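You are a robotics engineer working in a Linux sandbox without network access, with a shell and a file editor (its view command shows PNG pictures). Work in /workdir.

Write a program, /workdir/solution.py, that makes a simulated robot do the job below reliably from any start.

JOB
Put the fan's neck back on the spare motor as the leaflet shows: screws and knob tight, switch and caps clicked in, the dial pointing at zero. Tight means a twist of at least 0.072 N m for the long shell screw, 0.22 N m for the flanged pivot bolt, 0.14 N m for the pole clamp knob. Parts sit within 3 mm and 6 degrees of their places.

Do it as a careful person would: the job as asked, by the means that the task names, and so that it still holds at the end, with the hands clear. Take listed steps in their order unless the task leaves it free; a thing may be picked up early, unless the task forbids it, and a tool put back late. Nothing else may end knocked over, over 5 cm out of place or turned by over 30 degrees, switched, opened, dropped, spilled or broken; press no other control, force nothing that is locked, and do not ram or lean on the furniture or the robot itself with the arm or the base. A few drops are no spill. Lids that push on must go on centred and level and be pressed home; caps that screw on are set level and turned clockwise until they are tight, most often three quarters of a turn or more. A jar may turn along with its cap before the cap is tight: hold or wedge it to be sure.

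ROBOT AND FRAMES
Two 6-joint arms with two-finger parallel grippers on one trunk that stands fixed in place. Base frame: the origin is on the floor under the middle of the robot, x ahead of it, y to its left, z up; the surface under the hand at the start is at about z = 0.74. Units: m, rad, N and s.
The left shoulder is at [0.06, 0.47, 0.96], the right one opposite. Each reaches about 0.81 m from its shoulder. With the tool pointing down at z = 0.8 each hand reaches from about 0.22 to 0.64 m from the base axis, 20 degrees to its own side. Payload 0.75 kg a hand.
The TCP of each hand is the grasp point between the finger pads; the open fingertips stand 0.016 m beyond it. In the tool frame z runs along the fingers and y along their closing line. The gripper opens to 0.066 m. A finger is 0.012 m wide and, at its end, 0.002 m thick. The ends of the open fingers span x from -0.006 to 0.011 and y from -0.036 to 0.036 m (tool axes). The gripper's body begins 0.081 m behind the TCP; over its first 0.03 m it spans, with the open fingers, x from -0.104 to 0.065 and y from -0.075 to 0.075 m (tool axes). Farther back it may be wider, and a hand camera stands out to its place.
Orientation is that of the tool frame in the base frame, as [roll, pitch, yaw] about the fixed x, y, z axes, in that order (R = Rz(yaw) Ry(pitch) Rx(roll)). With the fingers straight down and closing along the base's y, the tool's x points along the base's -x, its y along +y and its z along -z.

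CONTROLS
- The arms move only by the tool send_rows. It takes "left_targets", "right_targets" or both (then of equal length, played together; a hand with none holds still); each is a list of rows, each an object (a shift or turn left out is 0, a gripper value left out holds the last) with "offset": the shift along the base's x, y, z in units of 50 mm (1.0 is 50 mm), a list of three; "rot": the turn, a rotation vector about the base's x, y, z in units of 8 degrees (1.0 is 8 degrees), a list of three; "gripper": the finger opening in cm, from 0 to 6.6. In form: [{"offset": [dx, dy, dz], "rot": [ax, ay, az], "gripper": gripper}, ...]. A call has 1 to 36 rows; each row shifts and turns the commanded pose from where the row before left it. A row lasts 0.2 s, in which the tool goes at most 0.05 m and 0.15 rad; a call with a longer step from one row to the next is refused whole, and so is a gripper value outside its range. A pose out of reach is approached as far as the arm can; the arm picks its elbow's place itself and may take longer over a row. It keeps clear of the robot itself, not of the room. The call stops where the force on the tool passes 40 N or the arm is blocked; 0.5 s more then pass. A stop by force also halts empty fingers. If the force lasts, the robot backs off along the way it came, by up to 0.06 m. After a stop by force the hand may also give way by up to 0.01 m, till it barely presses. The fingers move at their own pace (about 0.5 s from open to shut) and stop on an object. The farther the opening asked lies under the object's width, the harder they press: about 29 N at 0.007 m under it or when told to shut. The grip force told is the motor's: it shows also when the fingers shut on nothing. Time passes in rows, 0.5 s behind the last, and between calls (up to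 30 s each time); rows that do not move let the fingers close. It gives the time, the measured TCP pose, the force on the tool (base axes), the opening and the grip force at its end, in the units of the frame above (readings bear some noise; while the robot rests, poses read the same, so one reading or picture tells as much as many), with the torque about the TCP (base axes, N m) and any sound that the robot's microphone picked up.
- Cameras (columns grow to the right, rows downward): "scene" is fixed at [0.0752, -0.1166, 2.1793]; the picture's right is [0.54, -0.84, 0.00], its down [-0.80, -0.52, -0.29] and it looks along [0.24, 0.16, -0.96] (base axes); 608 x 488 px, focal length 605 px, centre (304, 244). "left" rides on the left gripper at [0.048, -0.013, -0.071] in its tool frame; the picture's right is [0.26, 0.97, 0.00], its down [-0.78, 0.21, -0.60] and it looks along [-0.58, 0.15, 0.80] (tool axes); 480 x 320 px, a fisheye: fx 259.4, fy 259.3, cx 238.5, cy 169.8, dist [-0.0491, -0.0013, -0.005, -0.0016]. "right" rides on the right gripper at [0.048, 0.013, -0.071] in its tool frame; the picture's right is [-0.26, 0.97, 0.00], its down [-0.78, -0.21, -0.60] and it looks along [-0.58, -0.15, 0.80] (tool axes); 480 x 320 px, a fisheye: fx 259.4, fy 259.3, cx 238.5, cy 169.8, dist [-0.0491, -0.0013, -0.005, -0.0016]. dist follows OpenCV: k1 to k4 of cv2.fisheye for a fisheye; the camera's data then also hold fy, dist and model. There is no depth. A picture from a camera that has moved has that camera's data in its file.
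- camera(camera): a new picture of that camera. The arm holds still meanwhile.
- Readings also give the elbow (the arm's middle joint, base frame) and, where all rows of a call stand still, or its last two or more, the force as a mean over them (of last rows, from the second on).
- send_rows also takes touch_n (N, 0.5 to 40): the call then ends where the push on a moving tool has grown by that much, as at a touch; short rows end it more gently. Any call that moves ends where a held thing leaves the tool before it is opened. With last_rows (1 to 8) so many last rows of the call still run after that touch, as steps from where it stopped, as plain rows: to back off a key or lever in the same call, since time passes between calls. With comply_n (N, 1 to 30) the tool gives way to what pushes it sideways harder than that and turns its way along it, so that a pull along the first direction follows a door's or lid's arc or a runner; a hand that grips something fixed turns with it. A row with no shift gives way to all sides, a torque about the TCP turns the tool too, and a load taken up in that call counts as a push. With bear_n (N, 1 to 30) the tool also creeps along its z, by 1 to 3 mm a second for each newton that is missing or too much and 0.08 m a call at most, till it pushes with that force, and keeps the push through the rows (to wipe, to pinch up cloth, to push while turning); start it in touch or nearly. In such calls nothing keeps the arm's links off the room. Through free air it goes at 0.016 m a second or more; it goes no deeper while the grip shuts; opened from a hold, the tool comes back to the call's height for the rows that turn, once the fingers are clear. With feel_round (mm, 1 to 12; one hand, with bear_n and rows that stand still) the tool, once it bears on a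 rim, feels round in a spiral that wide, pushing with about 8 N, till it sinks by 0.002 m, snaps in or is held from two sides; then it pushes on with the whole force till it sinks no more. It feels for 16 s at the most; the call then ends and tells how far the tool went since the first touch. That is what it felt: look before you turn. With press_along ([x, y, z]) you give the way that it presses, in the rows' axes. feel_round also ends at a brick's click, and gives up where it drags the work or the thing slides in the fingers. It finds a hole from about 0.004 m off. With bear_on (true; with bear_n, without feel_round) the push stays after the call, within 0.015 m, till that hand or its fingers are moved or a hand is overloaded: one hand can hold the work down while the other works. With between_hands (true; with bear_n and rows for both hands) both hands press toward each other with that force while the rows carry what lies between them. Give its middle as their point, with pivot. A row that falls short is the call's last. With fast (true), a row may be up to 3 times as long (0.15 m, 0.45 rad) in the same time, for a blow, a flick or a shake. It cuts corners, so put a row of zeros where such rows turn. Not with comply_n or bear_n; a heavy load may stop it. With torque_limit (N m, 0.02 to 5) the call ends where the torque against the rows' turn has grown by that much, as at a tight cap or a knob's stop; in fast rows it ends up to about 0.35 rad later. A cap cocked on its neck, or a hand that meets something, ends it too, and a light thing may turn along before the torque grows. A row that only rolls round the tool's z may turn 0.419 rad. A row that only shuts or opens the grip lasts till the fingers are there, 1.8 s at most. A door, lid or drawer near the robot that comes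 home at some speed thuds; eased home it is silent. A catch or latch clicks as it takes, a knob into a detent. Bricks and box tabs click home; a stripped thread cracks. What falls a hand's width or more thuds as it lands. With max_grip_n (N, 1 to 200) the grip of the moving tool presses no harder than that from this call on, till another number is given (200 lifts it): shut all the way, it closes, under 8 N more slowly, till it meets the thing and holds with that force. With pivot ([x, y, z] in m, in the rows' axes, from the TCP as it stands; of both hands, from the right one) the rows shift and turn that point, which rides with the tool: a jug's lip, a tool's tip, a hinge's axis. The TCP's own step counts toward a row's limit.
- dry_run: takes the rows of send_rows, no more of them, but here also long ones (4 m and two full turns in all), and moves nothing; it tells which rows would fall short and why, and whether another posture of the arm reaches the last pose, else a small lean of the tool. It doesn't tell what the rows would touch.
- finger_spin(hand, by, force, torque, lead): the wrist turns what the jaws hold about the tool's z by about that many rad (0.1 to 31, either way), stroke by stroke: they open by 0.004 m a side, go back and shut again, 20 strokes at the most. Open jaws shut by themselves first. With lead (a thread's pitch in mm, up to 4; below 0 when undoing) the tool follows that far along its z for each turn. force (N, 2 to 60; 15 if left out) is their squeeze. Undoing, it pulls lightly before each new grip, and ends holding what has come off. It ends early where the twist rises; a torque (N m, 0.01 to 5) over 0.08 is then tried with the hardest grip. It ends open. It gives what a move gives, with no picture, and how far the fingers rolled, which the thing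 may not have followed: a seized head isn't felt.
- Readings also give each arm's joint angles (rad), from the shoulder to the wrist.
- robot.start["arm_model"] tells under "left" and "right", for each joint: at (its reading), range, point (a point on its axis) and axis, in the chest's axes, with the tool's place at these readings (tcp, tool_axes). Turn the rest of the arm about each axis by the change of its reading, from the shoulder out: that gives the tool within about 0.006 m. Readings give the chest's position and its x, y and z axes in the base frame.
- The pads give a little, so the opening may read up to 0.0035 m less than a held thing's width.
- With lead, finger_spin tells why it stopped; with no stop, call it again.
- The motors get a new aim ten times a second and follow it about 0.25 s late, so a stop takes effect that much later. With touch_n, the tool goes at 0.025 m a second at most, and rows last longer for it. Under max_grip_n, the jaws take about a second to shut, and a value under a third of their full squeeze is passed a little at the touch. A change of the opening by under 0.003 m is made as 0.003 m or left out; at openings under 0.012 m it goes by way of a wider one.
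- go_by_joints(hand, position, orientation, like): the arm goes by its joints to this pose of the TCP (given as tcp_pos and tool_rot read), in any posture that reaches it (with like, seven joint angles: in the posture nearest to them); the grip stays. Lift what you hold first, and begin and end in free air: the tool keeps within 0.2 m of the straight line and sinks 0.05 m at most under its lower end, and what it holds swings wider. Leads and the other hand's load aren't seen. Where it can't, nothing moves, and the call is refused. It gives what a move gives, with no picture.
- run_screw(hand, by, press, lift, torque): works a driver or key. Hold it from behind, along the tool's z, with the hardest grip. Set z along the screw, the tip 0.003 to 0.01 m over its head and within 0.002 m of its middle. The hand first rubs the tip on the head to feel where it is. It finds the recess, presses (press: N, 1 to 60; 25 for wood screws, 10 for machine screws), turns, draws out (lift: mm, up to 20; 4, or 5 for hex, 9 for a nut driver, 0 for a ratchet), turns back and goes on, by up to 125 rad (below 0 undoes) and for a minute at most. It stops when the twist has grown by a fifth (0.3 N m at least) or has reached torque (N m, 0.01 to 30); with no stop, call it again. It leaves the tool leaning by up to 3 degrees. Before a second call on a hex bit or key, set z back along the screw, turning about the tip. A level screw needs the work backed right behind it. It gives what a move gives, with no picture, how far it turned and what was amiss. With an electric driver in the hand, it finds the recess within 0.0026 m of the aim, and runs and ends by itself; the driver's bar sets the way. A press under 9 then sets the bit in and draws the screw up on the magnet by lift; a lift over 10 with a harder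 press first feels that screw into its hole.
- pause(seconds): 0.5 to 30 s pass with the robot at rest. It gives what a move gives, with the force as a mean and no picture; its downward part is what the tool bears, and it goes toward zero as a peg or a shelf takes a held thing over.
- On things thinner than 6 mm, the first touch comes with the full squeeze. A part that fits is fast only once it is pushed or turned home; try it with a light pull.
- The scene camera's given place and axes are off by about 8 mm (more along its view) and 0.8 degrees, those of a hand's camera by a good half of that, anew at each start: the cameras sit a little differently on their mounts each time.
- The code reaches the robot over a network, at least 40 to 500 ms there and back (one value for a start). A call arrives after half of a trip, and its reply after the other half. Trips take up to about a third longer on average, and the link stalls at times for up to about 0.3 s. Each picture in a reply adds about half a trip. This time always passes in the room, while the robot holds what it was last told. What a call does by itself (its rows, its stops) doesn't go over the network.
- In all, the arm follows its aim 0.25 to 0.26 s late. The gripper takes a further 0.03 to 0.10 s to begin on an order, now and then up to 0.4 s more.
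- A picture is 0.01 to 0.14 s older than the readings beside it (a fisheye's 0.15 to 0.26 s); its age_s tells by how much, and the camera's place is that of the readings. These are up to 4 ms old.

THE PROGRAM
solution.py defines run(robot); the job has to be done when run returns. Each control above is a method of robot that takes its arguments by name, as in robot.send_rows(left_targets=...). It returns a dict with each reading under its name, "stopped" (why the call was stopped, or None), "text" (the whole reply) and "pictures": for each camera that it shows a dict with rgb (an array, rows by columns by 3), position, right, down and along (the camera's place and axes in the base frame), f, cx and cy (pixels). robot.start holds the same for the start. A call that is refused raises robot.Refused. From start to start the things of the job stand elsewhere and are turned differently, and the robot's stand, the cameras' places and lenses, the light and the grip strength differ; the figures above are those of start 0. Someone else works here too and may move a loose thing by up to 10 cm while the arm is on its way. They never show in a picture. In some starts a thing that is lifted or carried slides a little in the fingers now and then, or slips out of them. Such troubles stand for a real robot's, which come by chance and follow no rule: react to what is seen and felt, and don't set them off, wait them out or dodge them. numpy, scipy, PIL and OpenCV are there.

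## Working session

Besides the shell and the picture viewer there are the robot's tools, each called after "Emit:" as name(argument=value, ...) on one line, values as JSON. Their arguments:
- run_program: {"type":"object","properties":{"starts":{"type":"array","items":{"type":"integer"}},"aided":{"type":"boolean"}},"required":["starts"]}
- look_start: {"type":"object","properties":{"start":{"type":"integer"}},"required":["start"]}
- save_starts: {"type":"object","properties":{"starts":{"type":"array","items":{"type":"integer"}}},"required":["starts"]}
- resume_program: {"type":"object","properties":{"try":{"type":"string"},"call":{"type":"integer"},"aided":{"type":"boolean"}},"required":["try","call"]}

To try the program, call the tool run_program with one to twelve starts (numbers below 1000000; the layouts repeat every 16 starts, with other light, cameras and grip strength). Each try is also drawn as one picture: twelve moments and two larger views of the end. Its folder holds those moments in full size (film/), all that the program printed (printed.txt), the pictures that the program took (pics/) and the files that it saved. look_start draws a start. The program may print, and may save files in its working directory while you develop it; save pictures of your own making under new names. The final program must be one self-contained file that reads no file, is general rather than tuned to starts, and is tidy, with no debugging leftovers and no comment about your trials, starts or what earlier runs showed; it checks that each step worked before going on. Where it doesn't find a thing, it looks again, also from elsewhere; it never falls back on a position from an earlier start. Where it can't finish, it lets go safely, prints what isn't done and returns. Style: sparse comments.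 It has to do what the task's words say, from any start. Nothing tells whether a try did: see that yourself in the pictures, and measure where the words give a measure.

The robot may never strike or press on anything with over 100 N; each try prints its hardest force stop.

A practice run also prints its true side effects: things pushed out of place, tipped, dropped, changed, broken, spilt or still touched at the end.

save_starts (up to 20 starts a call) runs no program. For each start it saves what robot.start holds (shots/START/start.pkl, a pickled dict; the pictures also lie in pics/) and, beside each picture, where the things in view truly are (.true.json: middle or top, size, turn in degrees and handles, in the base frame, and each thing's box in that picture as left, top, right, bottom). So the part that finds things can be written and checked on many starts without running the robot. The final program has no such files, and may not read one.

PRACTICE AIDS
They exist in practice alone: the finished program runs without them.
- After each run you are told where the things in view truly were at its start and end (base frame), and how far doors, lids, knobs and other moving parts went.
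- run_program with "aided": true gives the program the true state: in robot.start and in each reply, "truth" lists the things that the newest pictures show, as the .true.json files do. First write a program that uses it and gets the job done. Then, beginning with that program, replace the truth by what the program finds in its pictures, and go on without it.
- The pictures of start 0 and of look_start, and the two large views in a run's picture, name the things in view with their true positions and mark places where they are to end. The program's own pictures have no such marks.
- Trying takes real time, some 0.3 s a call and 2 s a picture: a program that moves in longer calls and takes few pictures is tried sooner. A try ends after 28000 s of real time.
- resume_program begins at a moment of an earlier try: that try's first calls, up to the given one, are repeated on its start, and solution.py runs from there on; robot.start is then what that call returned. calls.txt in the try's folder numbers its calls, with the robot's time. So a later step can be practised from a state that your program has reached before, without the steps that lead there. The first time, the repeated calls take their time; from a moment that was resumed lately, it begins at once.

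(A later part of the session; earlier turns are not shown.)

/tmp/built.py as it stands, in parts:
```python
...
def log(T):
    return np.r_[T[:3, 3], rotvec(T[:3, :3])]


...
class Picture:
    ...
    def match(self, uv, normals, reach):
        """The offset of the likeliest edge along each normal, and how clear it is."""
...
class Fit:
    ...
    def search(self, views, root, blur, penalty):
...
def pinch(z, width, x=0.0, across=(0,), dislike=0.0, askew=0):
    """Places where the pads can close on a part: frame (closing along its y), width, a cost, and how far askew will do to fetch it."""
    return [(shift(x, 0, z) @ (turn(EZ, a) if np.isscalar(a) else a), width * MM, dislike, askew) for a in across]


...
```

```bash
cd /workdir; cat src/h_search.py
```

```text
# ---------------------------------------------------------------- looking for things

HIGH_VIEWS = ((0.33, 0.20, -10, 15), (0.42, 0.36, -80, 10), (0.50, 0.22, -150, 25), (0.33, 0.06, 40, 10))


def pointing(T, pictures):
    """The dial's pose, turned so that its x axis lies along the white stripe."""
    turns = spun(2, np.arange(0, 360, 3) * DEG)
    spokes = (T @ turns @ np.array([[r * MM, 0, 23 * MM, 1] for r in (6, 8, 10, 12, 14)]).T).transpose(0, 2, 1)[..., :3]
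    brightness = np.zeros(len(turns))
    for picture in pictures:
        uv = picture.project(apply(inv(picture.T), spokes)).astype("f4")
        blue = cv2.remap(picture.rgb, uv, None, cv2.INTER_LINEAR)[..., 2].astype(float)
        brightness += np.median(blue - np.maximum(np.roll(blue, 7, 0), np.roll(blue, -7, 0)), 1)
    return T @ turns[brightness.argmax()]


def template(shape, rest):
    """Points in a resting shape, and points of free air beside it; thin limbs get more than their share."""
    step = np.clip(shape.radius / 20, 1.2 * MM, 2.5 * MM)
    corners = apply(rest, list(itertools.product(*zip(shape.low, shape.high))))
    plan = lattice(corners.min(0) - 9 * MM, corners.max(0) + 9 * MM, step) * [1, 1, 0]
    points = plan[:, :, None] + np.arange(step / 2, corners[:, 2].max(), step)[:, None] * EZ
    solid = shape.distance(apply(inv(rest), points)) < 0
    aside = ndimage.distance_transform_edt(~solid.any(2))[..., None] * step
    beside = (aside > 3.5 * MM) & (ndimage.distance_transform_edt(~solid) * step < 7.5 * MM)
    bulk = ndimage.gaussian_filter(solid * 1.0, 4 * MM / step)
    order = np.random.default_rng(0).exponential(size=solid.shape) * np.where(solid, bulk, 1)
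    return [points[where][order[where].argsort()[:int(4000 * shape.radius)]] for where in (solid, beside)]


@functools.cache
def templates(part):
    rests = [pose(apply(rest, part.shape.middle) * [-1, -1, 0]) @ rest for rest in part.rests]
    return [(rest, template(part.shape, rest)) for rest in rests]


class Volume:
    """Voxels over the table, with the share to which pictures show something there, its redness and its brightness."""

    STEP, LEVELS = 2.5 * MM, 30

    def __init__(self, ground, pictures, wood, things):
        self.ground, self.views = ground, []
        for picture in pictures:
            depth = picture.depth_map(wood, things)
            _, bare, far = picture.pixels(ground[::4, ::4].reshape(-1, 3), depth)
            if len(far) > 30:
                self.views.append((picture, depth, picture.tints(bare)))
        rough = self.sample(ground[::2, ::2, None] + np.array([3, 10, 20])[:, None] * MM * EZ)[..., 0].max(-1)
        rough = cv2.resize(rough, None, fx=2, fy=2)[:ground.shape[0], :ground.shape[1]]
        near = ndimage.distance_transform_edt(rough < 0.2) * self.STEP + (ground[..., 2] > TABLE + 47 * MM)
        self.places = np.c_[np.argwhere(near < 10 * MM), ((ground[near < 10 * MM, 2] - TABLE) / self.STEP).round().astype(int)]
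        feet = ground[near < 16 * MM] * [1, 1, 0] + TABLE * EZ
        self.voxels = np.zeros((*ground.shape[:2], self.LEVELS, 3), "f4")
        self.voxels[near < 16 * MM] = self.sample(feet[:, None] + (np.arange(self.LEVELS)[:, None] + 0.5) * self.STEP * EZ, 0.4)

    def sample(self, points, unseen=0.0):
        flat = points.reshape(-1, 3)
        sums, weights = np.zeros((len(flat), 3), "f4"), np.full(len(flat), 0.03, "f4")
        sums[:, 0] = weights * (1 - unseen) ** 2
        for picture, depth, tints in self.views:
            ids, pixels, far = picture.pixels(flat, depth)
            values, weight = tints[pixels], np.minimum(0.22 / far, 1) ** 3
            values[:, 0] = (1 - values[:, 0]) ** 2
            sums[ids] += values * weight[:, None]
            weights[ids] += weight
        sums /= weights[:, None]
        sums[:, 0] = 1 - np.sqrt(sums[:, 0])
        return sums.reshape(points.shape)

    def merits(self, part, points):
        """For each place, how well a template laid there agrees with what shows."""
        strides = np.array([self.voxels.shape[1] * self.LEVELS, self.LEVELS, 1])
        voxels, places = self.voxels.reshape(-1, 3), (self.places @ strides)[:, None]
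        inner, outer = (np.floor(p / self.STEP + [0.5, 0.5, 0]).astype(int) @ strides for p in points)
        first = voxels.take(places + inner[:16], 0, mode="clip").mean(1)
        merits = 1 / (1 + (((first[:, 1:] - part.colour) / [0.3, 1.5]) ** 2).sum(1) ** 2)
        likely = merits * first[:, 0] > 0.15
        inside, outside = (voxels.take(3 * (places[likely] + offsets), mode="clip").mean(1) for offsets in (inner, outer))
        merits[likely] *= inside - outside
        return merits * likely

    def guesses(self, part, count):
        """The likeliest poses of a part in each way that it can rest, each with its template."""
        for rest, points in templates(part) if len(self.places) else ():
            fold = part.fold if abs(rest[2, 2]) > 0.99 else 1
            yaws = np.arange(0, 360 / fold, 15 if part.shape.radius < 0.05 else 6)
            merits = np.array([self.merits(part, [apply(turn(EZ, yaw), p) for p in points]) for yaw in yaws])
            least = max(0.1, 0.35 * merits.max())
            for _ in range(count):
                i, j = np.unravel_index(merits.argmax(), merits.shape)
                near = np.linalg.norm(self.places[:, :2] - self.places[j, :2], axis=1) * self.STEP < max(part.shape.radius, 22 * MM)
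                for opposite in range(1 + (fold == 1)):
                    if opposite:
                        i, j = np.unravel_index((merits * near * (np.abs(wrap(yaws - yaws[i])) > 70)[:, None]).argmax(), merits.shape)
                    if merits[i, j] > least:
                        yield pose(self.ground[tuple(self.places[j, :2])]) @ turn(EZ, yaws[i]) @ rest, [apply(inv(rest), p) for p in points]
                merits[:, near] = 0

    def showing(self, point, count=4):
        """The pictures that show a point from nearest."""
        found = [p for p, depth, _ in self.views if len(p.pixels(point[None], depth)[0])]
        return sorted(found, key=lambda p: norm(p.T[:3, 3] - point))[:count]


class Search(Hands):
    def register(self, arm, pictures):
        """Finds the cradle in an arm's first pictures and calibrates the arm on it; tells whether they agree."""
        if self.bench.T is None:
            guesses = [pose(p) for p in lattice((0.43, -0.02), (0.56, 0.41), 0.06).reshape(-1, 3)]
        else:
            guesses = [self.bench.T @ shift(x, y) for x, y in ((0, 0), (30, 0), (-30, 0), (0, 30), (0, -30))]
        for yaw in (0, -12, 12, -24, 24):
            fits = [(arm.compare(p, self.bench.shape, T @ turn(EZ, yaw), [], **WIDE_SEARCH), p) for p in pictures for T in guesses]
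            fit, best = max(fits, key=lambda found: (found[0].score - 0.2) * found[0].count ** 0.5)
            note("register", fit.score, fit.count, np.array(sorted([f.score * 100 for f, _ in fits if f.count > 100])[::-1]))
            if fit.score > 0.3 and fit.count > 150:
                break
        else:
            return False
        first = self.bench.T is None
        if first:
            self.bench.T = pose([*fit.T[:2, 3], TABLE]) @ turn(EZ, heading(fit.T[:3, 0]))
        agreed = arm.learn(best, self.bench.T, fit) + sum(self.sight_bench(p) for p in pictures if p is not best)
        for _ in range(3 * first):
            self.bench.T = arm.recentre() @ self.bench.T
        self.driver.T = self.bench.T @ DRIVER_HOLE
        return agreed >= 3

    def volume(self, pictures, low, high):
        return Volume(self.floor(lattice(low, high, Volume.STEP)), pictures, (self.wood, self.bench.T), self.things())

    def find_leaflet(self, pictures):
        """Slides the leaflet's foot about till it covers no wood and has wood before and beside it."""
        rough, self.leaflet.T = self.leaflet.T, None
        low = rough[:2, 3] - (0.2, 0.32)
        volume = self.volume(pictures, low, low + (0.36, 0.5))
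        covered = volume.sample(volume.ground, 0.5)[..., 0]
        guesses = np.array([rough @ shift(x, y) @ turn(EZ, a) for x in range(-10, 150, 6) for y in range(-50, 70, 10) for a in range(-16, 17, 2)])
        merits = 0
        for sign, x, y in ((1, -90, -202), (-1, -103, -218)):
            points = np.vstack([line((x, y, 0), (x, 100, 0), 8), line((x, y, 0), (0, y, 0), 8)])[:, :3]
            cells = ((guesses[:, :2, :3] @ points.T + guesses[:, :2, 3:] - low[:, None]) / Volume.STEP).transpose(1, 0, 2)
            merits = merits + sign * ndimage.map_coordinates(covered, cells, order=0, cval=0.5).mean(1)
        note("leaflet", merits.max())
        self.leaflet.T, self.leaflet.sure = guesses[merits.argmax()] if merits.max() > 0.3 else rough, True

    def identify(self, parts, volume):
        """Gives each of the parts the pose that the pictures bear out best, if any."""
        found = []
        for part in parts:
            guesses = list(volume.guesses(part, 3 + 12 // len(parts) if part.shape.radius < 0.05 else 3))
            if part is self.parts["knob"]:
                guesses += [(self.bench.T @ KNOB_HOLE @ turn(EZ, a), template(part.shape, np.eye(4))) for a in (0, 22)]
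            for T, (inner, outer) in guesses:
                views = volume.showing(apply(T, part.shape.middle) + 8 * MM * EZ)
                if part is self.parts["dial"]:
                    T = pointing(T, views)
                fit = Fit(part.shape, T, part.doubt(T, (2.5, 2.5, 0.7), (0.7, 0.7, 10)), views, self.things(), (2, 1))
                if fit.count > 90 and fit.score > 0.17:
                    filled = volume.sample(apply(fit.T, np.vstack([inner, outer])), 0.4)[:, 0]
                    merit = filled[:len(inner)].mean() - filled[len(inner):].mean()
                    found.append(((fit.score - 0.12) * fit.count ** 0.3 + 2 * merit, part, fit, views))
        note("found", found)
        for worth, part, fit, views in sorted(found, key=lambda f: -f[0]):
            if part.T is None and worth > 1.25 and not self.clashes(part, fit.T):
                leaning = Fit(part.shape, fit.T, part.doubt(fit.T, (1.5, 1.5, 2.5), (12, 12, 5)), views, self.things(), (2, 1, 1))
                part.T, part.sure = leaning.T if leaning.score > 1.2 * fit.score else fit.T, worth > 2.1

    def locate(self, pictures, low, high):
        """Looks in a patch of the table for all parts that have no pose: the big ones first, the faint steel ones last."""
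        for wanted in ((WHITE,), (BLACK, GREY, RED, BROWN, ORANGE), (STEEL,)):
            parts, before = [], None
            while parts != before:
                before, parts = parts, [p for p in self.parts.values() if p.T is None and p.colour in wanted]
                if parts and parts != before:
                    self.identify(parts, self.volume(pictures, low, high))

    def find_screws(self, pictures, least):
        """Looks for the screws in their rack."""
        for key, hole in SCREW_HOLES.items():
            part, T = self.parts[key], self.bench.T @ hole
            if part.T is None:
                nearest = sorted(pictures, key=lambda p: -len(p.visible(part.shape, T, self.things())))[:4]
                fit = Fit(part.shape, T, part.doubt(T, 0.7, 0.5), nearest, self.things(), (2, 1))
                note("rack", fit.score, fit.count)
                if fit.score >= least:
                    part.T, part.sure = T, fit.score > 0.25

    def clashes(self, part, T):
        """Whether a part at that pose would share its place with another."""
        def covers(a, A, b, B):
            gap = apply(inv(A) @ B, b.middle) - a.middle
            return norm(gap) < 12 * MM or (np.abs(gap) < 0.4 * (a.high - a.low)).all()

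        others = [(p.shape, p.T) for p in self.parts.values() if p.T is not None and p.shape.radius < 0.05]
        return any(covers(part.shape, T, *other) or covers(*other, part.shape, T) for other in others)

    def floor(self, points):
        """The points, moved up or down onto the table or the fixture that stands there."""
        local = apply(inv(self.bench.T), points.reshape(-1, 3)) * [1, 1, 0]
        origin = local.mean(0) + 8 * EZ
        rays = unit(local - origin)
        depth = np.minimum(self.bench.shape.hit(origin, rays), -8 / rays[:, 2])
        return apply(self.bench.T, origin + rays * depth[:, None]).reshape(points.shape)

    def viewpoints(self, low, high, count=220):
        """Pairs of an arm and joint values from which its camera can safely look down on a patch."""
        found = []
        for arm in self.arms:
            draws = self.random.uniform([*low - 0.06, TABLE + 0.08, -np.pi, -0.5, -0.45], [*high + 0.03, TABLE + 0.25, np.pi, 0.8, 0.45], (3000, 6))
            tools = spun(2, draws[:, 3]) @ spun(1, draws[:, 4]) @ spun(0, draws[:, 5]) @ DOWN
            tools[:, :3, 3] = draws[:, :3]
            q = arm.joints(tools)
            q = q[arm.allows(q) & (arm.stretch(q) < REACH - 15 * MM) & (np.abs(q[:, 5]) < 2.6) & (np.abs(q[:, 3]) < 1)][:2 * count]
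            if len(q):
                found += [(arm, v) for v in q[self.clearance(arm, q, WIDEST, self.things(), enough=30 * MM) > 29 * MM][:count]]
        return found

    def coverage(self, arm, q, cells, sharp):
        """How well a picture from there would show each of the cells: fully from the distance `sharp` or nearer."""
        picture = copy.copy(arm.lens)
        picture.q, picture.width, picture.blockers = q, WIDEST, []
        arm.place(picture)
        X, rays = apply(inv(picture.T), cells), cells - picture.T[:3, 3]
        distance = np.linalg.norm(X, axis=1)
        worth = np.minimum((sharp / distance) ** 2, 1) * -rays[:, 2] / distance * picture.inside(picture.project(X), 20) * (distance < 0.42)
        ids = np.flatnonzero(worth)
        for aside in (-6 * MM, 6 * MM):
            worth[ids] *= ~picture.hidden(X[ids] + aside * EX, self.things(self.leaflet))
        return worth

    def tour(self, cells, need, count, sharp):
        """Takes pictures that between them show the cells in need, and lessens the need by what they show."""
        pool = self.viewpoints(cells[need > 0, :2].min(0), cells[need > 0, :2].max(0))
        worths = np.array([self.coverage(arm, q, cells, sharp) for arm, q in pool])
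        eyes = np.array([arm.eye(q)[:3, 3] for arm, q in pool])
        chosen, fresh, pictures = [], np.ones(len(pool)), []
        for _ in range(min(count, len(pool))):
            best = int(((worths @ need + 1e-6) * fresh).argmax())
            chosen.append(pool[best])
            need *= 1 - 0.7 * worths[best]
            fresh = np.minimum(fresh, np.linalg.norm(eyes - eyes[best], axis=1) / 0.1)
        while chosen:
            chosen.sort(key=lambda view: (view[0] is not self.busy, np.abs(view[1] - view[0].q) @ [3, 3, 3, 1, 1, 1]))
            arm, q = chosen.pop(0)
            try:
                self.go(arm, arm.true(q), WIDEST)
            except Trouble as trouble:
                note("TROUBLE", trouble)
            pictures.append(self.look(arm))
        for picture in pictures:
            picture.arm.place(picture)
        return pictures

    def patch(self, middle, size):
        """The corners of a square about a point, cut to the part of the table where things can lie, and cells on it."""
        corners = apply(self.bench.T, np.array([[TOP[0][0], -620, 0], [230, 540, 0]]) * MM)[:, :2]
        middle = np.clip(middle[:2], *corners)
        low, high = np.clip([middle - size, middle + size], *corners)
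        cells = self.floor(lattice(low, high, 0.01 + 0.01 * min(size, 0.6))).reshape(-1, 3)
        return low, high, cells[cells[:, 2] < TABLE + 47 * MM] + 8 * MM * EZ

    def seek(self, wanted, middle, size, count, pictures=()):
        """Looks over a patch till the wanted parts are found, then more closely at whatever else shows there."""
        low, high, cells = self.patch(middle, size)
        need = np.exp(-(np.linalg.norm(cells - middle, axis=1) / size) ** 2)
        pictures = [*pictures, *self.tour(cells, need, count, 0.25)]
        if not self.leaflet.sure:
            self.find_leaflet(pictures)
        for again in (True, True, False):
            for picture in pictures:
                picture.arm.place(picture)
            self.find_screws(pictures, 0 if again else 0.2)
            self.locate(pictures, low, high)
            doubtful = [part for part in wanted if part.T is None or not part.sure]
            if not again or not doubtful:
                break
            if all(part.T is not None for part in doubtful):
                spots = np.array([apply(part.T, part.shape.middle) + 5 * MM * EZ for part in doubtful])
                pictures += self.tour(spots, np.ones(len(spots)), 1 + len(spots), 0.14)
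                for part in doubtful:
                    part.T = None
                self.find_screws(pictures, 0.2)
                self.locate(pictures, low, high)
                if all(part.T is not None for part in doubtful):
                    break
            unexplained = self.volume(pictures, low, high).voxels[..., 0].max(2)
            index = ((cells[:, :2] - low) / Volume.STEP).T
            need += ndimage.map_coordinates(ndimage.maximum_filter(unexplained, 5), index, order=0) > 0.45
            pictures += self.tour(cells, need, 2 + count // 3, 0.18)
        return all(part.T is not None for part in wanted)

    def regain(self, part):
        """Finds a part that has been moved or dropped, and checks on its loose neighbours."""
        middle = apply(self.bench.T if part.T is None else part.T, part.shape.middle)
        for size, count in ((0.14, 3), (0.3, 6), (1.2, 14)):
            low, high, _ = self.patch(middle, size)
            before = {p: p.T for p in self.parts.values()
                      if p is part or p.T is not None and not p.fitted and np.all((p.T[:2, 3] > low + 0.03) & (p.T[:2, 3] < high - 0.03))}
            for p in before:
                p.T = None
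            found = self.seek([part], middle, size, count)
            for p, T in before.items():
                if p.T is None:
                    p.T = T
            if found:
                return
        raise Trouble(f"the {part.name} can't be found")

    def survey(self):
        """Calibrates both arms on the cradle and finds all parts."""
        for arm in self.arms:
            arm.jump(self.parked(arm))
        pictures = self.calibrate(self.arms[0], 1) + self.calibrate(self.arms[1], -1)
        self.leaflet.T = self.bench.T @ shift(140, 340)
        self.seek(list(self.parts.values()), apply(self.bench.T, [-0.08, -0.15, 0]), 0.75, 14, pictures)

    def calibrate(self, arm, side):
        known = self.bench.T
        for aside in (0, -0.05, 0.05):
            pictures = []
            for x, y, yaw, lean in HIGH_VIEWS:
                self.go(arm, pose([x, side * (y + aside), TABLE + 0.28]) @ turn(EZ, side * yaw + 400 * aside) @ turn(EY, lean) @ DOWN, WIDEST)
                pictures.append(arm.picture())
                note("fingers", arm.sight_fingers(pictures[-1]).score)
            for picture in pictures:
                arm.place(picture)
            if self.register(arm, pictures):
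                return pictures
            arm.forget()
            self.bench.T = known
        raise Trouble("the cradle with the motor can't be found")
```

```bash
cd /workdir; W=135 dev/L 035_start100 "STEP screw2" "TROUBLE" | head -40; echo; W=135 dev/L 035_start109 "STEP screw2" "TROUBLE" | head -40
```

```text
471 693s STEP screw2 real 949 cpu 56
471 693s route right shell screw 0.36 left direct tilt 8 slope 0 w 8 open 15
474 700s refine right shell screw n 95 score 0.33 moved -0.2,0.2,-0.1 0.2,-0.1,-0.0 est-true -0.0,0.2,-0.1 tilt 0/0 yaw -2/-90.0
480 707s gripped -1.1,0.6,-1.9 rot 0.1,0.2,-0.0 F -18.1,13.7,3.3 w 7.8 z 57.7
488 713s grasp right shell screw n 110 score 0.43 moved 0.3,0.2,-0.1 -0.0,-1.3,0.0 est-true -0.1,0.0,0.4 tilt 1/2 yaw -2/-90.0
491 718s grasp right shell screw n 100 score 0.30 moved 2.7,2.5,1.7 7.6,-8.5,-0.1 est-true 2.8,3.0,2.0 tilt 11/1 yaw 58/-30.0
491 718s refine upper shell n 428 score 0.54 moved -0.6,-0.8,0.2 -0.2,0.2,-1.0 est-true 0.2,-0.8,0.9 tilt 0/0 yaw -3/-92.0
505 732s inserted 1.2,-2.1,27.9 rot 0.1,0.7,-0.1 F 3.4,-3.0,9.2 w 7.8 z 145.8
507 733s grasp right shell screw n 117 score 0.31 moved 0.1,0.1,-0.1 1.0,-1.1,0.0 est-true 3.3,3.2,1.0 tilt 1/12 yaw 57/-32.0
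507 733s refine upper shell n 449 score 0.48 moved 0.6,0.2,0.0 0.0,-0.4,0.4 est-true -0.3,-0.6,1.0 tilt 0/0 yaw -3/-90.0
528 753s inserted 1.4,-0.5,26.5 rot -0.1,0.0,0.2 F 1.7,-1.0,8.7 w 7.8 z 144.8
530 755s grasp right shell screw n 115 score 0.42 moved -0.3,0.1,-0.1 0.6,0.2,-0.0 est-true 5.2,4.5,0.4 tilt 0/17 yaw 57/-33.0
530 755s refine upper shell n 445 score 0.43 moved -0.4,0.4,0.0 -0.1,-0.1,-0.5 est-true 0.3,-1.2,1.0 tilt 0/0 yaw -4/-91.0
553 778s inserted -4.3,-2.7,5.0 rot 0.2,1.1,-0.4 F -1.1,-1.7,6.6 w 7.8 z 123.5
554 778s TEXT heard: thud
557 781s refine right shell screw n 53 score 0.19 moved -0.6,0.1,2.3 -0.2,-0.7,0.0 est-true -1.1,-70.6,2.4 tilt 1/0 yaw 56/-36.0
557 781s refine right shell screw n 71 score 0.21 moved -1.7,-1.1,5.7 2.8,-3.9,0.0 est-true -2.2,-71.8,5.8 tilt 5/0 yaw 57/-36.0
557 781s STEP turn_screw2 real 1103 cpu 57
561 788s refine upper shell n 412 score 0.36 moved 0.7,-0.1,0.1 -0.1,0.2,0.0 est-true 1.0,-1.3,1.1 tilt 0/0 yaw -4/-91.0
566 793s stroke q5 -2.64 w 0.0 Fz -2 0.2,-0.0,0.3 tw 0.02 [0.438, 0.367, 0.828] -36.00
570 797s stroke q5 -2.65 w 0.0 Fz -2 0.7,-0.3,0.7 tw 0.02 [0.438, 0.367, 0.828] -36.00
578 804s stroke q5 -2.65 w 0.0 Fz -1 -0.2,0.1,-2.6 tw 0.02 [0.438, 0.367, 0.828] -36.00
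582 808s stroke q5 -2.65 w 0.0 Fz -1 -0.2,0.1,-2.6 tw 0.02 [0.438, 0.367, 0.828] -36.00
582 808s TROUBLE the right shell screw isn't in its hole

554 1015s STEP screw2 real 1284 cpu 67
554 1015s route right shell screw 0.58 right direct tilt 15 slope 0 w 8 open 15
559 1030s refine right shell screw n 95 score 0.35 moved 0.2,-0.1,-0.1 0.0,0.1,0.0 est-true 0.4,-0.1,-0.2 tilt 0/0 yaw 0/-90.0
565 1039s gripped -0.2,1.0,-0.3 rot 0.1,-0.2,0.3 F -12.4,-6.8,3.9 w 7.8 z 59.4
575 1050s grasp right shell screw n 113 score 0.44 moved 0.5,0.1,0.2 0.1,-0.8,0.0 est-true 0.5,0.2,-0.7 tilt 1/0 yaw 0/-90.0
578 1055s grasp right shell screw n 105 score 0.46 moved 4.5,3.7,0.3 8.1,-10.3,0.0 est-true 5.0,3.7,-0.9 tilt 14/1 yaw 15/-68.0
578 1055s refine upper shell n 277 score 0.43 moved -0.1,0.8,0.2 0.0,-0.1,-0.1 est-true 0.0,-1.2,0.1 tilt 0/0 yaw -0/-91.0
587 1069s inserted -1.2,-1.9,5.2 rot -0.5,0.4,-0.2 F 4.3,3.8,4.4 w 7.8 z 125.9
591 1074s refine right shell screw n 53 score 0.27 moved -0.5,-0.4,-1.3 0.4,-0.5,-0.0 est-true -0.6,-70.5,-2.3 tilt 1/0 yaw 15/-23.0
591 1074s refine right shell screw n 72 score 0.29 moved -2.1,-1.1,1.7 0.8,0.2,-0.0 est-true -2.2,-71.2,0.8 tilt 1/0 yaw 15/-23.0
591 1074s STEP turn_screw2 real 1342 cpu 68
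595 1085s refine upper shell n 460 score 0.39 moved 1.1,1.0,-0.0 0.2,-0.0,0.1 est-true 1.2,-0.2,0.1 tilt 0/0 yaw -0/-90.0
599 1091s stroke q5 -2.70 w 0.0 Fz -3 0.2,1.5,-0.1 tw -0.01 [0.438, 0.066, 0.828] -23.00
612 1107s stroke q5 -2.70 w 0.0 Fz -1 1.3,1.2,1.0 tw -0.01 [0.438, 0.066, 0.828] -23.00
618 1114s stroke q5 -2.70 w 0.0 Fz 0 1.2,0.4,-1.7 tw 0.01 [0.438, 0.066, 0.828] -23.00
624 1122s stroke q5 -2.70 w 0.0 Fz -2 -0.1,0.2,-1.2 tw -0.01 [0.438, 0.066, 0.828] -23.00
624 1122s TROUBLE the right shell screw isn't in its hole
```

```bash
cd /workdir; python -c "
import cv2,glob,numpy as np
fs=[f for r,ns in (('100',(488,491,507,530)),('109',(575,578))) for n in ns for f in glob.glob('runs/035_start%s/ov/%04d_grasp*'%(r,n))]
fs+=sorted(glob.glob('runs/035_start107/ov/*_grasp_right*'))[1:3]
ims=[cv2.imread(f) for f in fs]
cv2.imwrite('v/a.png',np.vstack([np.hstack(ims[:4]),np.hstack(ims[4:8])]))"; grep -h "grasp .* screw n" runs/035_start*/log.txt | sed 's/.*Fz-\?[0-9]*;//' | awk '{print $1,$4,$8,$10,$13,$15,$17}' | paste - - | cut -c1-150
```

```text
384 left 107 0.46 -0.5,-0.3,-0.0 0.3,0.4,-0.1 1/2	387 left 103 0.41 -0.6,-2.2,-0.0 0.6,0.7,-0.0 2/2
488 right 110 0.43 -0.0,-1.3,0.0 -0.1,0.0,0.4 1/2	491 right 100 0.30 7.6,-8.5,-0.1 2.8,3.0,2.0 11/1
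507 right 117 0.31 1.0,-1.1,0.0 3.3,3.2,1.0 1/12	530 right 115 0.42 0.6,0.2,-0.0 5.2,4.5,0.4 0/17
456 left 115 0.67 -2.4,-0.0,0.0 1.3,0.9,-0.1 2/2	459 left 117 0.63 -0.5,0.0,0.0 0.5,-0.1,-0.9 0/2
561 right 106 0.47 0.6,-2.1,0.0 0.3,-0.0,-0.6 2/2	564 right 109 0.34 -0.0,0.0,0.0 0.5,0.4,0.9 2/1
409 left 108 0.48 -2.1,-0.6,0.0 -0.2,0.3,-0.3 2/2	412 left 110 0.55 -0.4,-2.8,-0.0 1.7,-0.0,0.7 3/1
520 right 110 0.61 -2.1,-1.0,-0.0 0.3,0.3,1.2 2/1	523 right 113 0.57 0.1,-0.1,0.0 0.6,0.4,1.4 0/1
392 left 126 0.63 0.2,-2.9,0.0 0.3,0.9,0.2 3/2	395 left 125 0.62 0.1,-0.2,0.0 -0.1,0.8,0.2 0/1
504 right 129 0.66 1.2,-3.1,0.0 0.6,0.4,0.6 3/3	507 right 128 0.65 -0.2,0.3,-0.0 0.4,-0.1,-0.0 0/1
458 left 60 0.44 1.8,-1.6,0.0 0.8,0.8,-4.8 3/3	461 left 41 0.30 -0.4,0.0,-0.0 -0.2,0.2,-3.9 1/2
561 right 113 0.57 -2.1,-2.2,0.0 0.7,0.8,1.1 3/4	564 right 115 0.46 -1.8,-0.3,-0.0 0.2,0.3,0.5 1/1
415 left 108 0.55 -1.7,-1.1,0.0 0.6,1.0,-1.2 2/2	418 left 107 0.37 -0.0,-0.6,-0.0 1.1,0.6,0.4 0/1
516 right 109 0.61 0.2,-1.4,-0.0 0.0,1.1,-0.6 2/1	519 right 108 0.34 0.8,1.0,-0.0 0.1,0.7,0.1 1/1
539 right 111 0.34 0.6,-1.0,0.0 0.3,1.2,0.2 1/2	553 right 109 0.37 -1.0,0.8,0.0 0.3,1.3,0.7 1/2
568 right 106 0.32 -0.3,0.8,0.0 -0.1,1.4,-0.1 1/2	582 right 107 0.39 -0.3,0.1,0.0 -0.5,1.1,0.7 0/1
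594 right 109 0.39 -0.2,0.0,0.0 0.5,0.4,0.4 0/1	612 right 106 0.39 0.1,0.2,0.0 0.4,0.1,0.1 1/1
473 left 104 0.69 -2.3,-1.5,-0.0 0.7,0.5,0.1 3/2	476 left 107 0.53 -0.5,-0.1,-0.0 0.9,1.1,0.1 0/1
584 right 113 0.59 1.7,-2.8,0.0 1.0,0.2,-0.3 3/3	587 right 113 0.62 -0.6,0.2,-0.0 1.0,0.3,0.8 1/2
478 left 116 0.41 -1.2,-0.3,-0.0 0.6,1.0,-0.2 1/2	481 left 121 0.29 1.2,0.7,-0.0 0.5,0.1,0.1 1/1
575 right 113 0.44 0.1,-0.8,0.0 0.5,0.2,-0.7 1/0	578 right 105 0.46 8.1,-10.3,0.0 5.0,3.7,-0.9 14/1
364 left 100 0.65 -2.6,-0.3,0.0 0.6,0.1,0.7 3/2	367 left 101 0.63 -0.2,-0.3,-0.0 1.2,0.2,0.4 1/1
461 right 113 0.65 -0.5,-1.2,-0.0 1.6,0.2,-1.4 1/0	464 right 118 0.62 1.8,1.3,0.0 1.0,0.9,-0.5 2/1
423 left 123 0.61 -0.2,-1.4,-0.0 0.5,-0.3,-0.6 1/1	426 left 123 0.51 -0.6,-0.1,-0.0 0.2,-0.0,0.1 0/2
541 right 121 0.39 1.0,-2.4,0.0 0.3,0.8,-1.3 2/2	544 right 120 0.44 0.2,-0.9,-0.0 1.0,0.3,-0.7 1/1
406 left 110 0.66 -2.0,-2.9,-0.0 -0.2,0.5,0.7 3/2	409 left 111 0.42 0.4,-0.3,-0.0 -0.6,0.9,0.8 1/1
510 right 113 0.59 -1.5,1.3,-0.0 -1.4,1.7,-0.1 2/3	513 right 114 0.66 -1.8,-1.4,-0.0 -0.2,0.0,1.5 3/2
410 left 108 0.60 -0.8,-0.7,-0.0 0.2,-0.0,-0.2 1/1	413 left 108 0.44 -0.2,-0.3,0.0 1.0,0.1,0.3 0/1
510 right 100 0.55 -0.9,-0.8,-0.0 0.1,0.9,0.5 1/2	513 right 99 0.33 1.1,-0.3,0.0 -0.1,0.5,-0.1 1/1
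```

View /workdir/v/a.png

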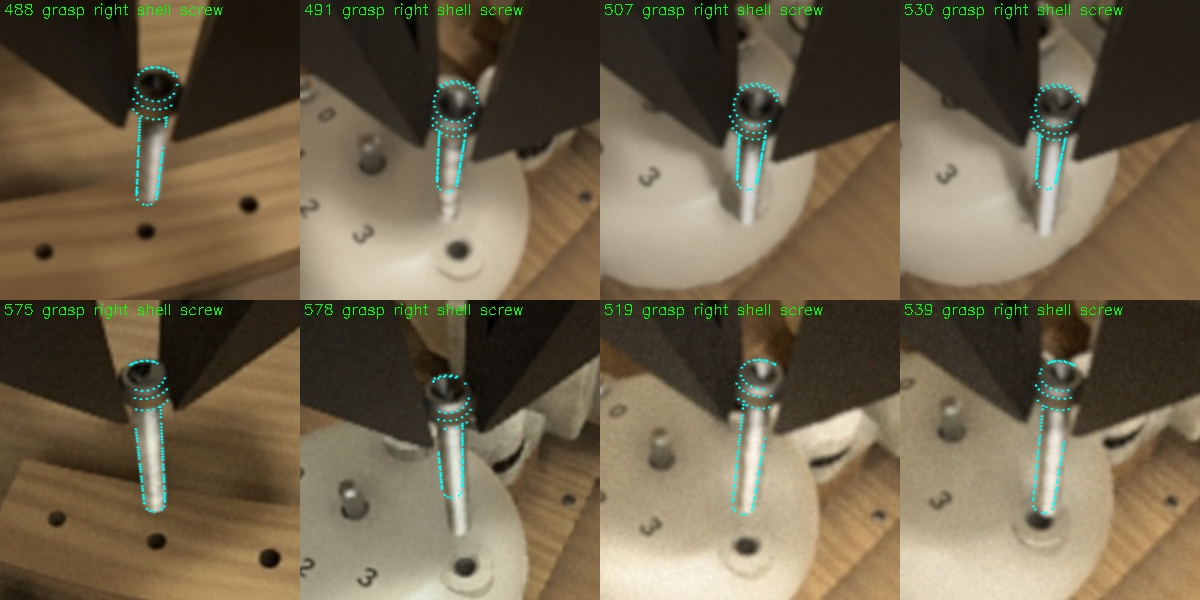

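```bash
cd /workdir
for s in 101 109 108; do W=150 dev/L 035_start$s "STEP turn_bolt" "STEP drive_bolt" "settled\|route\|refine" | sed 's/; the commanded.*//' | head -19; echo; done
```

```text
968 1353s STEP turn_bolt real 1970 cpu 89
977 1366s stroke q5 -2.60 w 9.2 Fz -1 0.6,0.8,3.5 tw 0.03 [0.51, 0.13, 0.817] 172.00
983 1378s stroke q5 -2.60 w 9.2 Fz 1 1.1,-0.1,3.7 tw 0.03 [0.51, 0.13, 0.816] -126.00
989 1390s stroke q5 -2.60 w 9.5 Fz 1 0.5,0.8,3.1 tw 0.00 [0.51, 0.13, 0.815] -69.00
990 1393s TEXT stopped in row 11 (left hand): the held thing left the tool
991 1394s TROUBLE the left arm was stopped
994 1398s STEP turn_bolt real 2017 cpu 89
1003 1414s stroke q5 -2.60 w 9.2 Fz 0 0.3,0.1,1.8 tw 0.03 [0.51, 0.13, 0.814] 159.00
1010 1426s stroke q5 -2.59 w 9.0 Fz 0 0.3,-0.4,1.1 tw 0.03 [0.51, 0.13, 0.814] -122.00
1016 1438s stroke q5 -2.60 w 9.5 Fz 2 0.6,-0.1,-0.4 tw 0.01 [0.51, 0.13, 0.813] -67.00
1024 1451s stroke q5 -2.59 w 8.9 Fz -0 0.2,0.2,-1.5 tw 0.03 [0.51, 0.13, 0.812] -9.00
1031 1464s stroke q5 -2.60 w 9.2 Fz -1 -0.1,1.3,-2.8 tw 0.03 [0.51, 0.13, 0.811] 57.00
1032 1468s TEXT stopped in row 16 (left hand): the held thing left the tool
1033 1469s TROUBLE the left arm was stopped
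1036 1474s STEP drive_bolt real 2109 cpu 89

876 1672s STEP turn_bolt real 1971 cpu 116
886 1692s stroke q5 -2.74 w 0.0 Fz 1 0.9,-0.6,8.2 tw 0.01 [0.51, 0.03, 0.817] -139.00
897 1706s stroke q5 -2.74 w 0.0 Fz 0 0.8,-1.4,6.3 tw 0.01 [0.51, 0.03, 0.817] -136.00
910 1722s stroke q5 -2.74 w 0.0 Fz -3 1.4,0.3,9.1 tw 0.01 [0.51, 0.03, 0.817] -136.00
923 1738s stroke q5 -2.74 w 0.0 Fz -1 0.8,-1.4,5.2 tw 0.01 [0.51, 0.03, 0.817] -136.00
923 1738s TROUBLE the pivot bolt isn't in its hole
983 1893s rack 0.22 40
1016 1991s TROUBLE the pivot bolt isn't where it was
1049 2074s TROUBLE the pivot bolt isn't where it was
1175 2369s rack 0.12 173
1207 2479s Traceback (most recent call last):
  File "solution.py", line 2481, in run
    try: main(job)
         ~~~~^^^^^
  File "solution.py", line 2496, in main
    else: job.fit_part(key)
          ~~~~~~~~~~~~^^^^^
  File "solution.py", line 2337, in fit_part
    self.persist(key, self.mount)

1040 1548s STEP turn_bolt real 2144 cpu 119
1048 1559s stroke q5 -2.63 w 0.0 Fz -0 1.0,-0.7,6.4 tw 0.00 [0.51, 0.18, 0.817] 93.00
1053 1564s stroke q5 -2.65 w 0.0 Fz -1 0.9,-1.2,5.5 tw 0.01 [0.51, 0.18, 0.817] 93.00
1059 1571s stroke q5 -2.65 w 9.2 Fz 0 0.3,-0.2,3.5 tw -0.02 [0.51, 0.18, 0.817] 95.00
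1066 1583s stroke q5 -2.65 w 9.2 Fz 0 1.1,0.1,2.6 tw 0.02 [0.51, 0.18, 0.816] 147.00
1072 1596s stroke q5 -2.63 w 9.5 Fz 1 1.1,0.2,0.5 tw 0.02 [0.51, 0.18, 0.815] -154.00
1082 1613s stroke q5 -2.65 w 9.2 Fz -1 0.3,-0.6,-0.9 tw 0.03 [0.51, 0.18, 0.814] -95.00
1094 1631s stroke q5 -2.65 w 8.9 Fz 0 -0.2,0.4,-1.8 tw 0.00 [0.51, 0.18, 0.813] -27.00
1100 1644s stroke q5 -2.64 w 9.5 Fz 1 -0.2,0.8,0.2 tw 0.00 [0.51, 0.18, 0.812] 26.00
1101 1645s TEXT stopped in row 2 (left hand): the force on the tool passed its limit at 40 N (the readings are from after the stop)
1102 1646s TROUBLE the left arm was stopped
1105 1650s STEP turn_bolt real 2247 cpu 119
1117 1662s stroke q5 -2.64 w 9.5 Fz 1 0.2,-0.1,-1.8 tw 0.00 [0.51, 0.18, 0.812] 31.00
1126 1677s stroke q5 -2.64 w 9.2 Fz 0 0.2,0.2,-2.1 tw 0.00 [0.51, 0.18, 0.812] 89.00
1127 1680s TEXT stopped in row 15 (left hand): the held thing left the tool
1128 1681s TROUBLE the left arm was stopped
1131 1686s STEP drive_bolt real 2289 cpu 119
```

```bash
cd /workdir/dev; export OMP_NUM_THREADS=1 OPENBLAS_NUM_THREADS=1; cat s9.py | head -20; python s9.py 035_start109 879 912 | cut -c1-150; python s9.py 035_start108 1095 1103 | cut -c1-150
```

```text
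# s9.py run a b : per call tip position rel. bench, joints, force
from lib import *
job,P=world(sys.argv[1]); a,b=map(int,sys.argv[2:4]); q0=None
for n,name,k,r in calls(sys.argv[1]):
    if a<=n<=b and 'clock' in r:
        arm=job.arms['right_targets' in k or k.get('hand')=='right']; arm.read(r); q0=arm.q if q0 is None else q0
        print(n,name[:2],'%.0f'%r['clock'],(apply(inv(job.bench.T)@arm.tool,TIP)*1e3).round(1),((arm.q-q0)*1e3).round().astype(int),'F',arm.force.round().astype(int),'Tz %.2f w %.1f'%(arm.torque[2],arm.width*1e3),r['stopped'] or '')
879 se 1680 [-211.8  438.6  254.1] [0 0 0 0 0 0] F [ 0  0 -1] Tz -0.02 w 17.2 
880 se 1685 [ -1.3  -1.5 107.8] [ -796  1410 -1559    20   -62 -2337] F [-20  19  -1] Tz -0.03 w 17.2 
881 go 1686 [  0.1  -2.3 107.5] [ -796  1416 -1569    22   -62 -2339] F [-4  4  3] Tz 0.02 w 17.2 
883 se 1688 [-0.   0.7 92.1] [ -791  1422 -1531    17   -95 -2339] F [ 9 -9  3] Tz -0.01 w 17.2 
884 se 1690 [ 0.2  0.5 90.1] [ -791  1422 -1524    17  -104 -2341] F [-10  10   2] Tz -0.02 w 17.2 
885 go 1691 [ 0.9  0.4 94.1] [ -791  1421 -1535    19   -94 -2341] F [-13  13  -3] Tz -0.03 w 17.2 
886 se 1692 [ 0.8 -0.7 93.9] [ -791  1422 -1536    15   -97 -2341] F [ 16 -16   1] Tz 0.01 w 0.0 
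887 se 1694 [ 2.4  0.7 92.2] [ -789  1419 -1524    19  -109 -2341] F [ 16 -16   0] Tz -0.02 w 17.9 
888 se 1695 [ 2.   0.4 94.2] [ -789  1419 -1531    17  -101 -2257] F [ 11 -11   2] Tz -0.03 w 17.9 
889 go 1696 [ 0.4 -0.6 91.5] [ -789  1419 -1522     8  -109 -2339] F [-7  8 -2] Tz 0.01 w 17.9 
890 go 1698 [ 0.6 -0.8 92.1] [ -789  1419 -1524     8  -108 -2339] F [ 6 -6  1] Tz 0.03 w 17.9 
891 go 1699 [ 0.4 -0.6 91.5] [ -789  1419 -1522     8  -109 -2339] F [ 5 -6  1] Tz -0.02 w 17.9 
892 go 1700 [ 1.1 -1.2 92.3] [ -789  1419 -1524     8  -111 -2339] F [ 9 -9  2] Tz 0.00 w 17.9 
893 go 1701 [ 0.7 -0.9 91.6] [ -789  1419 -1522     8  -111 -2339] F [ 8 -8  2] Tz 0.00 w 17.9 
894 go 1702 [ 0.7 -0.9 91.6] [ -789  1419 -1522     8  -111 -2339] F [ 7 -8  2] Tz -0.02 w 17.9 
895 go 1704 [-0.  -0.7 87.3] [ -789  1421 -1512     6  -120 -2339] F [ 16 -16   3] Tz -0.04 w 17.9 
896 go 1705 [-1.2 -0.7 89. ] [ -791  1417 -1510     8  -116 -2339] F [-13  12  -3] Tz 0.00 w 17.9 
897 se 1706 [ 0.6 -1.4 92. ] [ -789  1416 -1517     6  -116 -2339] F [ 5 -5  0] Tz -0.03 w 0.0 
898 se 1708 [ 0.2 -1.  91.9] [ -789  1416 -1517     6  -113 -2339] F [-11  12  -2] Tz 0.01 w 17.9 
899 se 1709 [ 0.9 -1.6 91.4] [ -789  1417 -1517     6  -118 -2255] F [ 8 -8  1] Tz 0.03 w 17.9 
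900 go 1710 [ 0.1 -0.9 90.4] [ -789  1416 -1512     6  -118 -2337] F [-2  2  0] Tz 0.00 w 17.9 
901 go 1711 [ 0.4 -0.6 90.4] [ -789  1416 -1512     8  -118 -2337] F [-2  2 -1] Tz -0.01 w 17.9 
902 go 1712 [ 0.4 -0.6 90.4] [ -789  1416 -1512     8  -118 -2337] F [-3  2  0] Tz -0.01 w 17.9 
903 go 1714 [ 0.7 -0.8 90.4] [ -789  1417 -1514     8  -118 -2337] F [ 9 -9  2] Tz 0.00 w 17.9 
904 go 1715 [ 1.  -1.1 90.5] [ -789  1417 -1514     8  -120 -2337] F [ 12 -11   2] Tz -0.03 w 17.9 
905 go 1716 [-0.9  0.7 86.2] [ -789  1417 -1501     8  -122 -2337] F [ 22 -22   3] Tz -0.01 w 17.9 
906 go 1717 [-0.8 -1.1 86.7] [ -791  1416 -1500     8  -129 -2337] F [ 0  0 -2] Tz 0.03 w 17.9 
907 go 1718 [-0.8 -1.1 86.7] [ -791  1416 -1500     8  -129 -2337] F [-3  1 -2] Tz 0.03 w 17.9 
908 go 1720 [ 0.7  0.6 90.2] [ -791  1414 -1508    19  -118 -2339] F [-14  14  -2] Tz 0.00 w 17.9 
909 go 1721 [ 0.2  1.1 90.1] [ -791  1414 -1508    19  -115 -2337] F [-10  10  -4] Tz 0.00 w 17.9 
910 se 1722 [ 1.3  0.3 94.8] [ -791  1412 -1519    20  -108 -2339] F [-15  13  -3] Tz 0.02 w 0.0 
911 se 1723 [ 2.2 -0.6 94.4] [ -791  1414 -1521    20  -113 -2339] F [ 13 -14   1] Tz 0.01 w 17.9 
912 se 1724 [ 2.5 -1.1 96.6] [ -791  1414 -1528    19  -108 -2257] F [ 9 -9  2] Tz 0.02 w 17.9 
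1095 se 1635 [ 0.5  0.5 83.9] [0 0 0 0 0 0] F [-1  1  0] Tz 0.01 w 9.2 
1096 se 1637 [ 0.5  0.5 83.9] [0 0 0 0 0 2] F [ 2 -2  0] Tz -0.01 w 18.1 
1097 se 1641 [-1.5 -1.4 83.9] [   -6     0     0     3     3 -5290] F [11 -7  0] Tz 0.00 w 18.1 
1098 go 1642 [-1.1 -0.4 84.5] [   -6     0    -2     8     7 -5290] F [-7  4 -3] Tz 0.06 w 18.1 
1099 go 1642 [-1.2 -0.5 84.5] [   -7     0    -2    10     7 -5290] F [-5  4 -3] Tz 0.00 w 18.1 
1100 se 1644 [-0.3  0.9 85.9] [   -4     0    -7    10    14 -5290] F [-8  4  1] Tz -0.01 w 9.5 
1101 se 1645 [-1.5 -0.3 86.4] [   -7    -2    -5    10    14 -5285] F [-5  4 -1] Tz -0.01 w 0.0 stopped in row 2 (left hand): the force on the tool pa
1102 go 1646 [-1.7 -0.6 87. ] [   -7    -2    -7     8    17 -5285] F [-7  4 -2] Tz -0.02 w 0.0 
1103 se 1647 [-1.7 -0.6 87. ] [   -7    -2    -7     8    17 -5285] F [ 1  0 -1] Tz -0.01 w 14.0 
```

```bash
cd /workdir; grep -h "stroke" runs/023_start52/log.txt runs/024_start52/log.txt | sed 's/.*Fz-\?[0-9]*;//' | cut -c1-130 | head -24; grep -n -A5 "def bolt_shape" src/b_shapes.py; cat > dev/g7.py <<'E'
import sys,glob,re
for d in sorted(glob.glob('/workdir/runs/%s_start*'%sys.argv[1])):
    out=[d.split('start')[-1]]; step=''
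    for l in open(d+'/log.txt'):
        m=re.search(r'STEP (\w+)',l)
        if m:
            step=m[1]
            if re.match('drive|turn_knob',step): out.append('| '+step[-6:])
        m=re.search(r'stroke q5 (\S+) w (\S+) Fz (\S+) (\S+) tw (\S+) (?:\[.*\]|None) (\S+) (.*)',l)
        if m and re.match('drive|turn_knob',step) and m[7].startswith('0 ') and len(m[7].split())>3: v=list(map(int,m[7].split())); out.append('%d/%d(%d)@%s'%(max(v[:-1]),v[-1],len(v)-2,m[6].split('.')[0]))
    print(*out)
E
python dev/g7.py 035
```

```text
244 350s stroke q5 0.01 w 16.2 Fz 9 -1.3,0.7,6.8 [0.51, 0.33, 0.817] 12.00
252 357s stroke q5 -2.76 w 16.2 Fz -0 0.5,0.1,8.4 [0.51, 0.33, 0.817] 94.00
253 364s stroke q5 2.63 w 9.1 Fz 0 1.0,-0.1,8.8 [0.51, 0.33, 0.816] 162.00
257 370s stroke q5 -2.76 w 17.1 Fz -3 -1.7,0.5,6.4 [0.51, 0.33, 0.816] 161.00
258 376s stroke q5 2.63 w 9.1 Fz -1 -0.7,-0.1,6.9 [0.51, 0.33, 0.815] -147.00
262 382s stroke q5 -2.77 w 17.1 Fz -1 -1.1,0.6,6.1 [0.51, 0.33, 0.815] -147.00
263 387s stroke q5 2.62 w 9.0 Fz -0 -0.8,-0.0,6.1 [0.51, 0.33, 0.814] -105.00
267 393s stroke q5 -2.77 w 17.0 Fz -1 -0.9,-0.1,4.6 [0.51, 0.33, 0.814] -105.00
268 397s stroke q5 2.62 w 9.1 Fz -0 0.6,0.1,5.1 [0.51, 0.33, 0.813] -56.00
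271 403s stroke q5 -2.76 w 17.1 Fz -0 0.2,-0.8,4.2 [0.51, 0.33, 0.813] -57.00
272 407s stroke q5 2.62 w 8.9 Fz -0 0.6,0.2,4.2 [0.51, 0.33, 0.812] -8.00
278 415s stroke q5 -2.76 w 16.9 Fz -2 -0.2,-1.1,3.4 [0.51, 0.33, 0.812] -8.00
279 419s stroke q5 2.63 w 9.1 Fz 0 0.8,0.4,3.4 [0.51, 0.33, 0.811] 34.00
283 425s stroke q5 -2.78 w 17.1 Fz -1 1.0,-0.5,2.6 [0.51, 0.33, 0.811] 34.00
284 431s stroke q5 2.61 w 8.7 Fz -0 3.6,0.8,2.6 [0.51, 0.33, 0.811] 111.00
289 439s stroke q5 -2.78 w 16.7 Fz -0 0.7,-0.5,2.5 [0.51, 0.33, 0.811] 111.00
290 443s stroke q5 -0.68 w 0.0 Fz -0 -3.8,-7.0,1.9 [0.51, 0.33, 0.811] 112.00
299 451s stroke q5 -0.66 w 8.3 Fz 1 -0.3,-0.4,3.9 [0.51, 0.33, 0.811] 113.00
240 347s stroke q5 0.01 w 19.5 Fz 3 -1.6,1.1,1.1 [0.51, 0.33, 0.817] 13.00
246 352s stroke q5 0.01 w 23.4 Fz 9 -0.7,0.7,0.0 [0.51, 0.33, 0.817] 13.00
254 360s stroke q5 -2.69 w 28.5 Fz -0 0.6,-1.3,1.8 [0.51, 0.33, 0.817] 13.00
255 364s stroke q5 2.70 w 19.4 Fz -1 -0.2,-0.0,1.2 [0.51, 0.33, 0.816] 65.00
257 369s stroke q5 -2.69 w 28.4 Fz 0 0.5,-1.3,1.2 [0.51, 0.33, 0.816] 65.00
259 371s stroke q5 -2.58 w 9.1 Fz 1 1.1,-0.3,3.6 [0.51, 0.33, 0.816] 54.00
142:def bolt_shape():
143-    return Shape([tube(2.3, 0, 23.8), tube(10.4, 23.8, 25.3), tube(4.7, 25.3, 29.3)])
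144-
145-
146-def knob_shape():
147-    neck, under, top = 11.0, 16.2, 26.2
100 | e_bolt 42/41(7)@-167 | n_knob 14/-2(20)@-16 18/-2(20)@47 48/44(6)@-2
101 | screw1 11/1(13)@-149 13/5(13)@37 31/28(10)@-5 | screw2 31/26(13)@-66 | e_bolt 43/42(6)@179 | n_knob 16/3(19)@130 12/-2(19)@-164 45/55(11)@119
102 | screw1 22/16(6)@-79 | screw2 30/20(7)@-89 | e_bolt 43/38(6)@-147 | n_knob 17/2(22)@-16 16/-3(22)@52 35/31(5)@4
103 | screw1 20/20(7)@-90 | screw2 33/25(10)@-148 | e_bolt 44/42(15)@-29
104 | screw1 10/4(10)@-41 15/5(13)@130 23/24(7)@85 | screw2 11/1(11)@158 12/1(10)@49 22/22(12)@-83 | e_bolt 44/42(8)@164 | n_knob 17/6(21)@-151 14/-3(20)@-90 43/44(7)@-136
107 | screw1 24/13(8)@-101 | screw2 24/14(8)@-25 | e_bolt 44/39(6)@105 | n_knob 16/1(20)@-11 15/3(20)@45 65/67(7)@-1
108 | screw1 11/1(5)@-154 22/21(6)@-174 | screw2 11/4(9)@65 8/4(5)@43 23/19(15)@-130 25/21(4)@-140 | e_bolt 45/44(13)@101 | n_knob 12/0(20)@-105 16/0(21)@-48 48/51(8)@-89
109
111 | screw1 29/25(8)@-106 | screw2 27/23(9)@-136 | e_bolt 44/44(8)@86 | n_knob 19/5(24)@-24 19/5(23)@33 38/38(8)@1
97 | screw1 8/0(5)@-107 23/20(10)@-137 | screw2 22/24(9)@-62 | e_bolt 47/42(5)@-145 | n_knob 16/4(21)@-54 14/5(19)@6 59/56(7)@-46
98 | screw1 27/24(8)@-90 | screw2 26/20(8)@-126 | n_knob 17/-2(21)@-109 16/-1(21)@-50 44/45(8)@-94
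99 | screw1 21/16(6)@-86 | screw2 25/24(9)@-31 | e_bolt 48/44(6)@-42 | n_knob 21/3(21)@-57 17/13(22)@1 54/64(7)@-44
```

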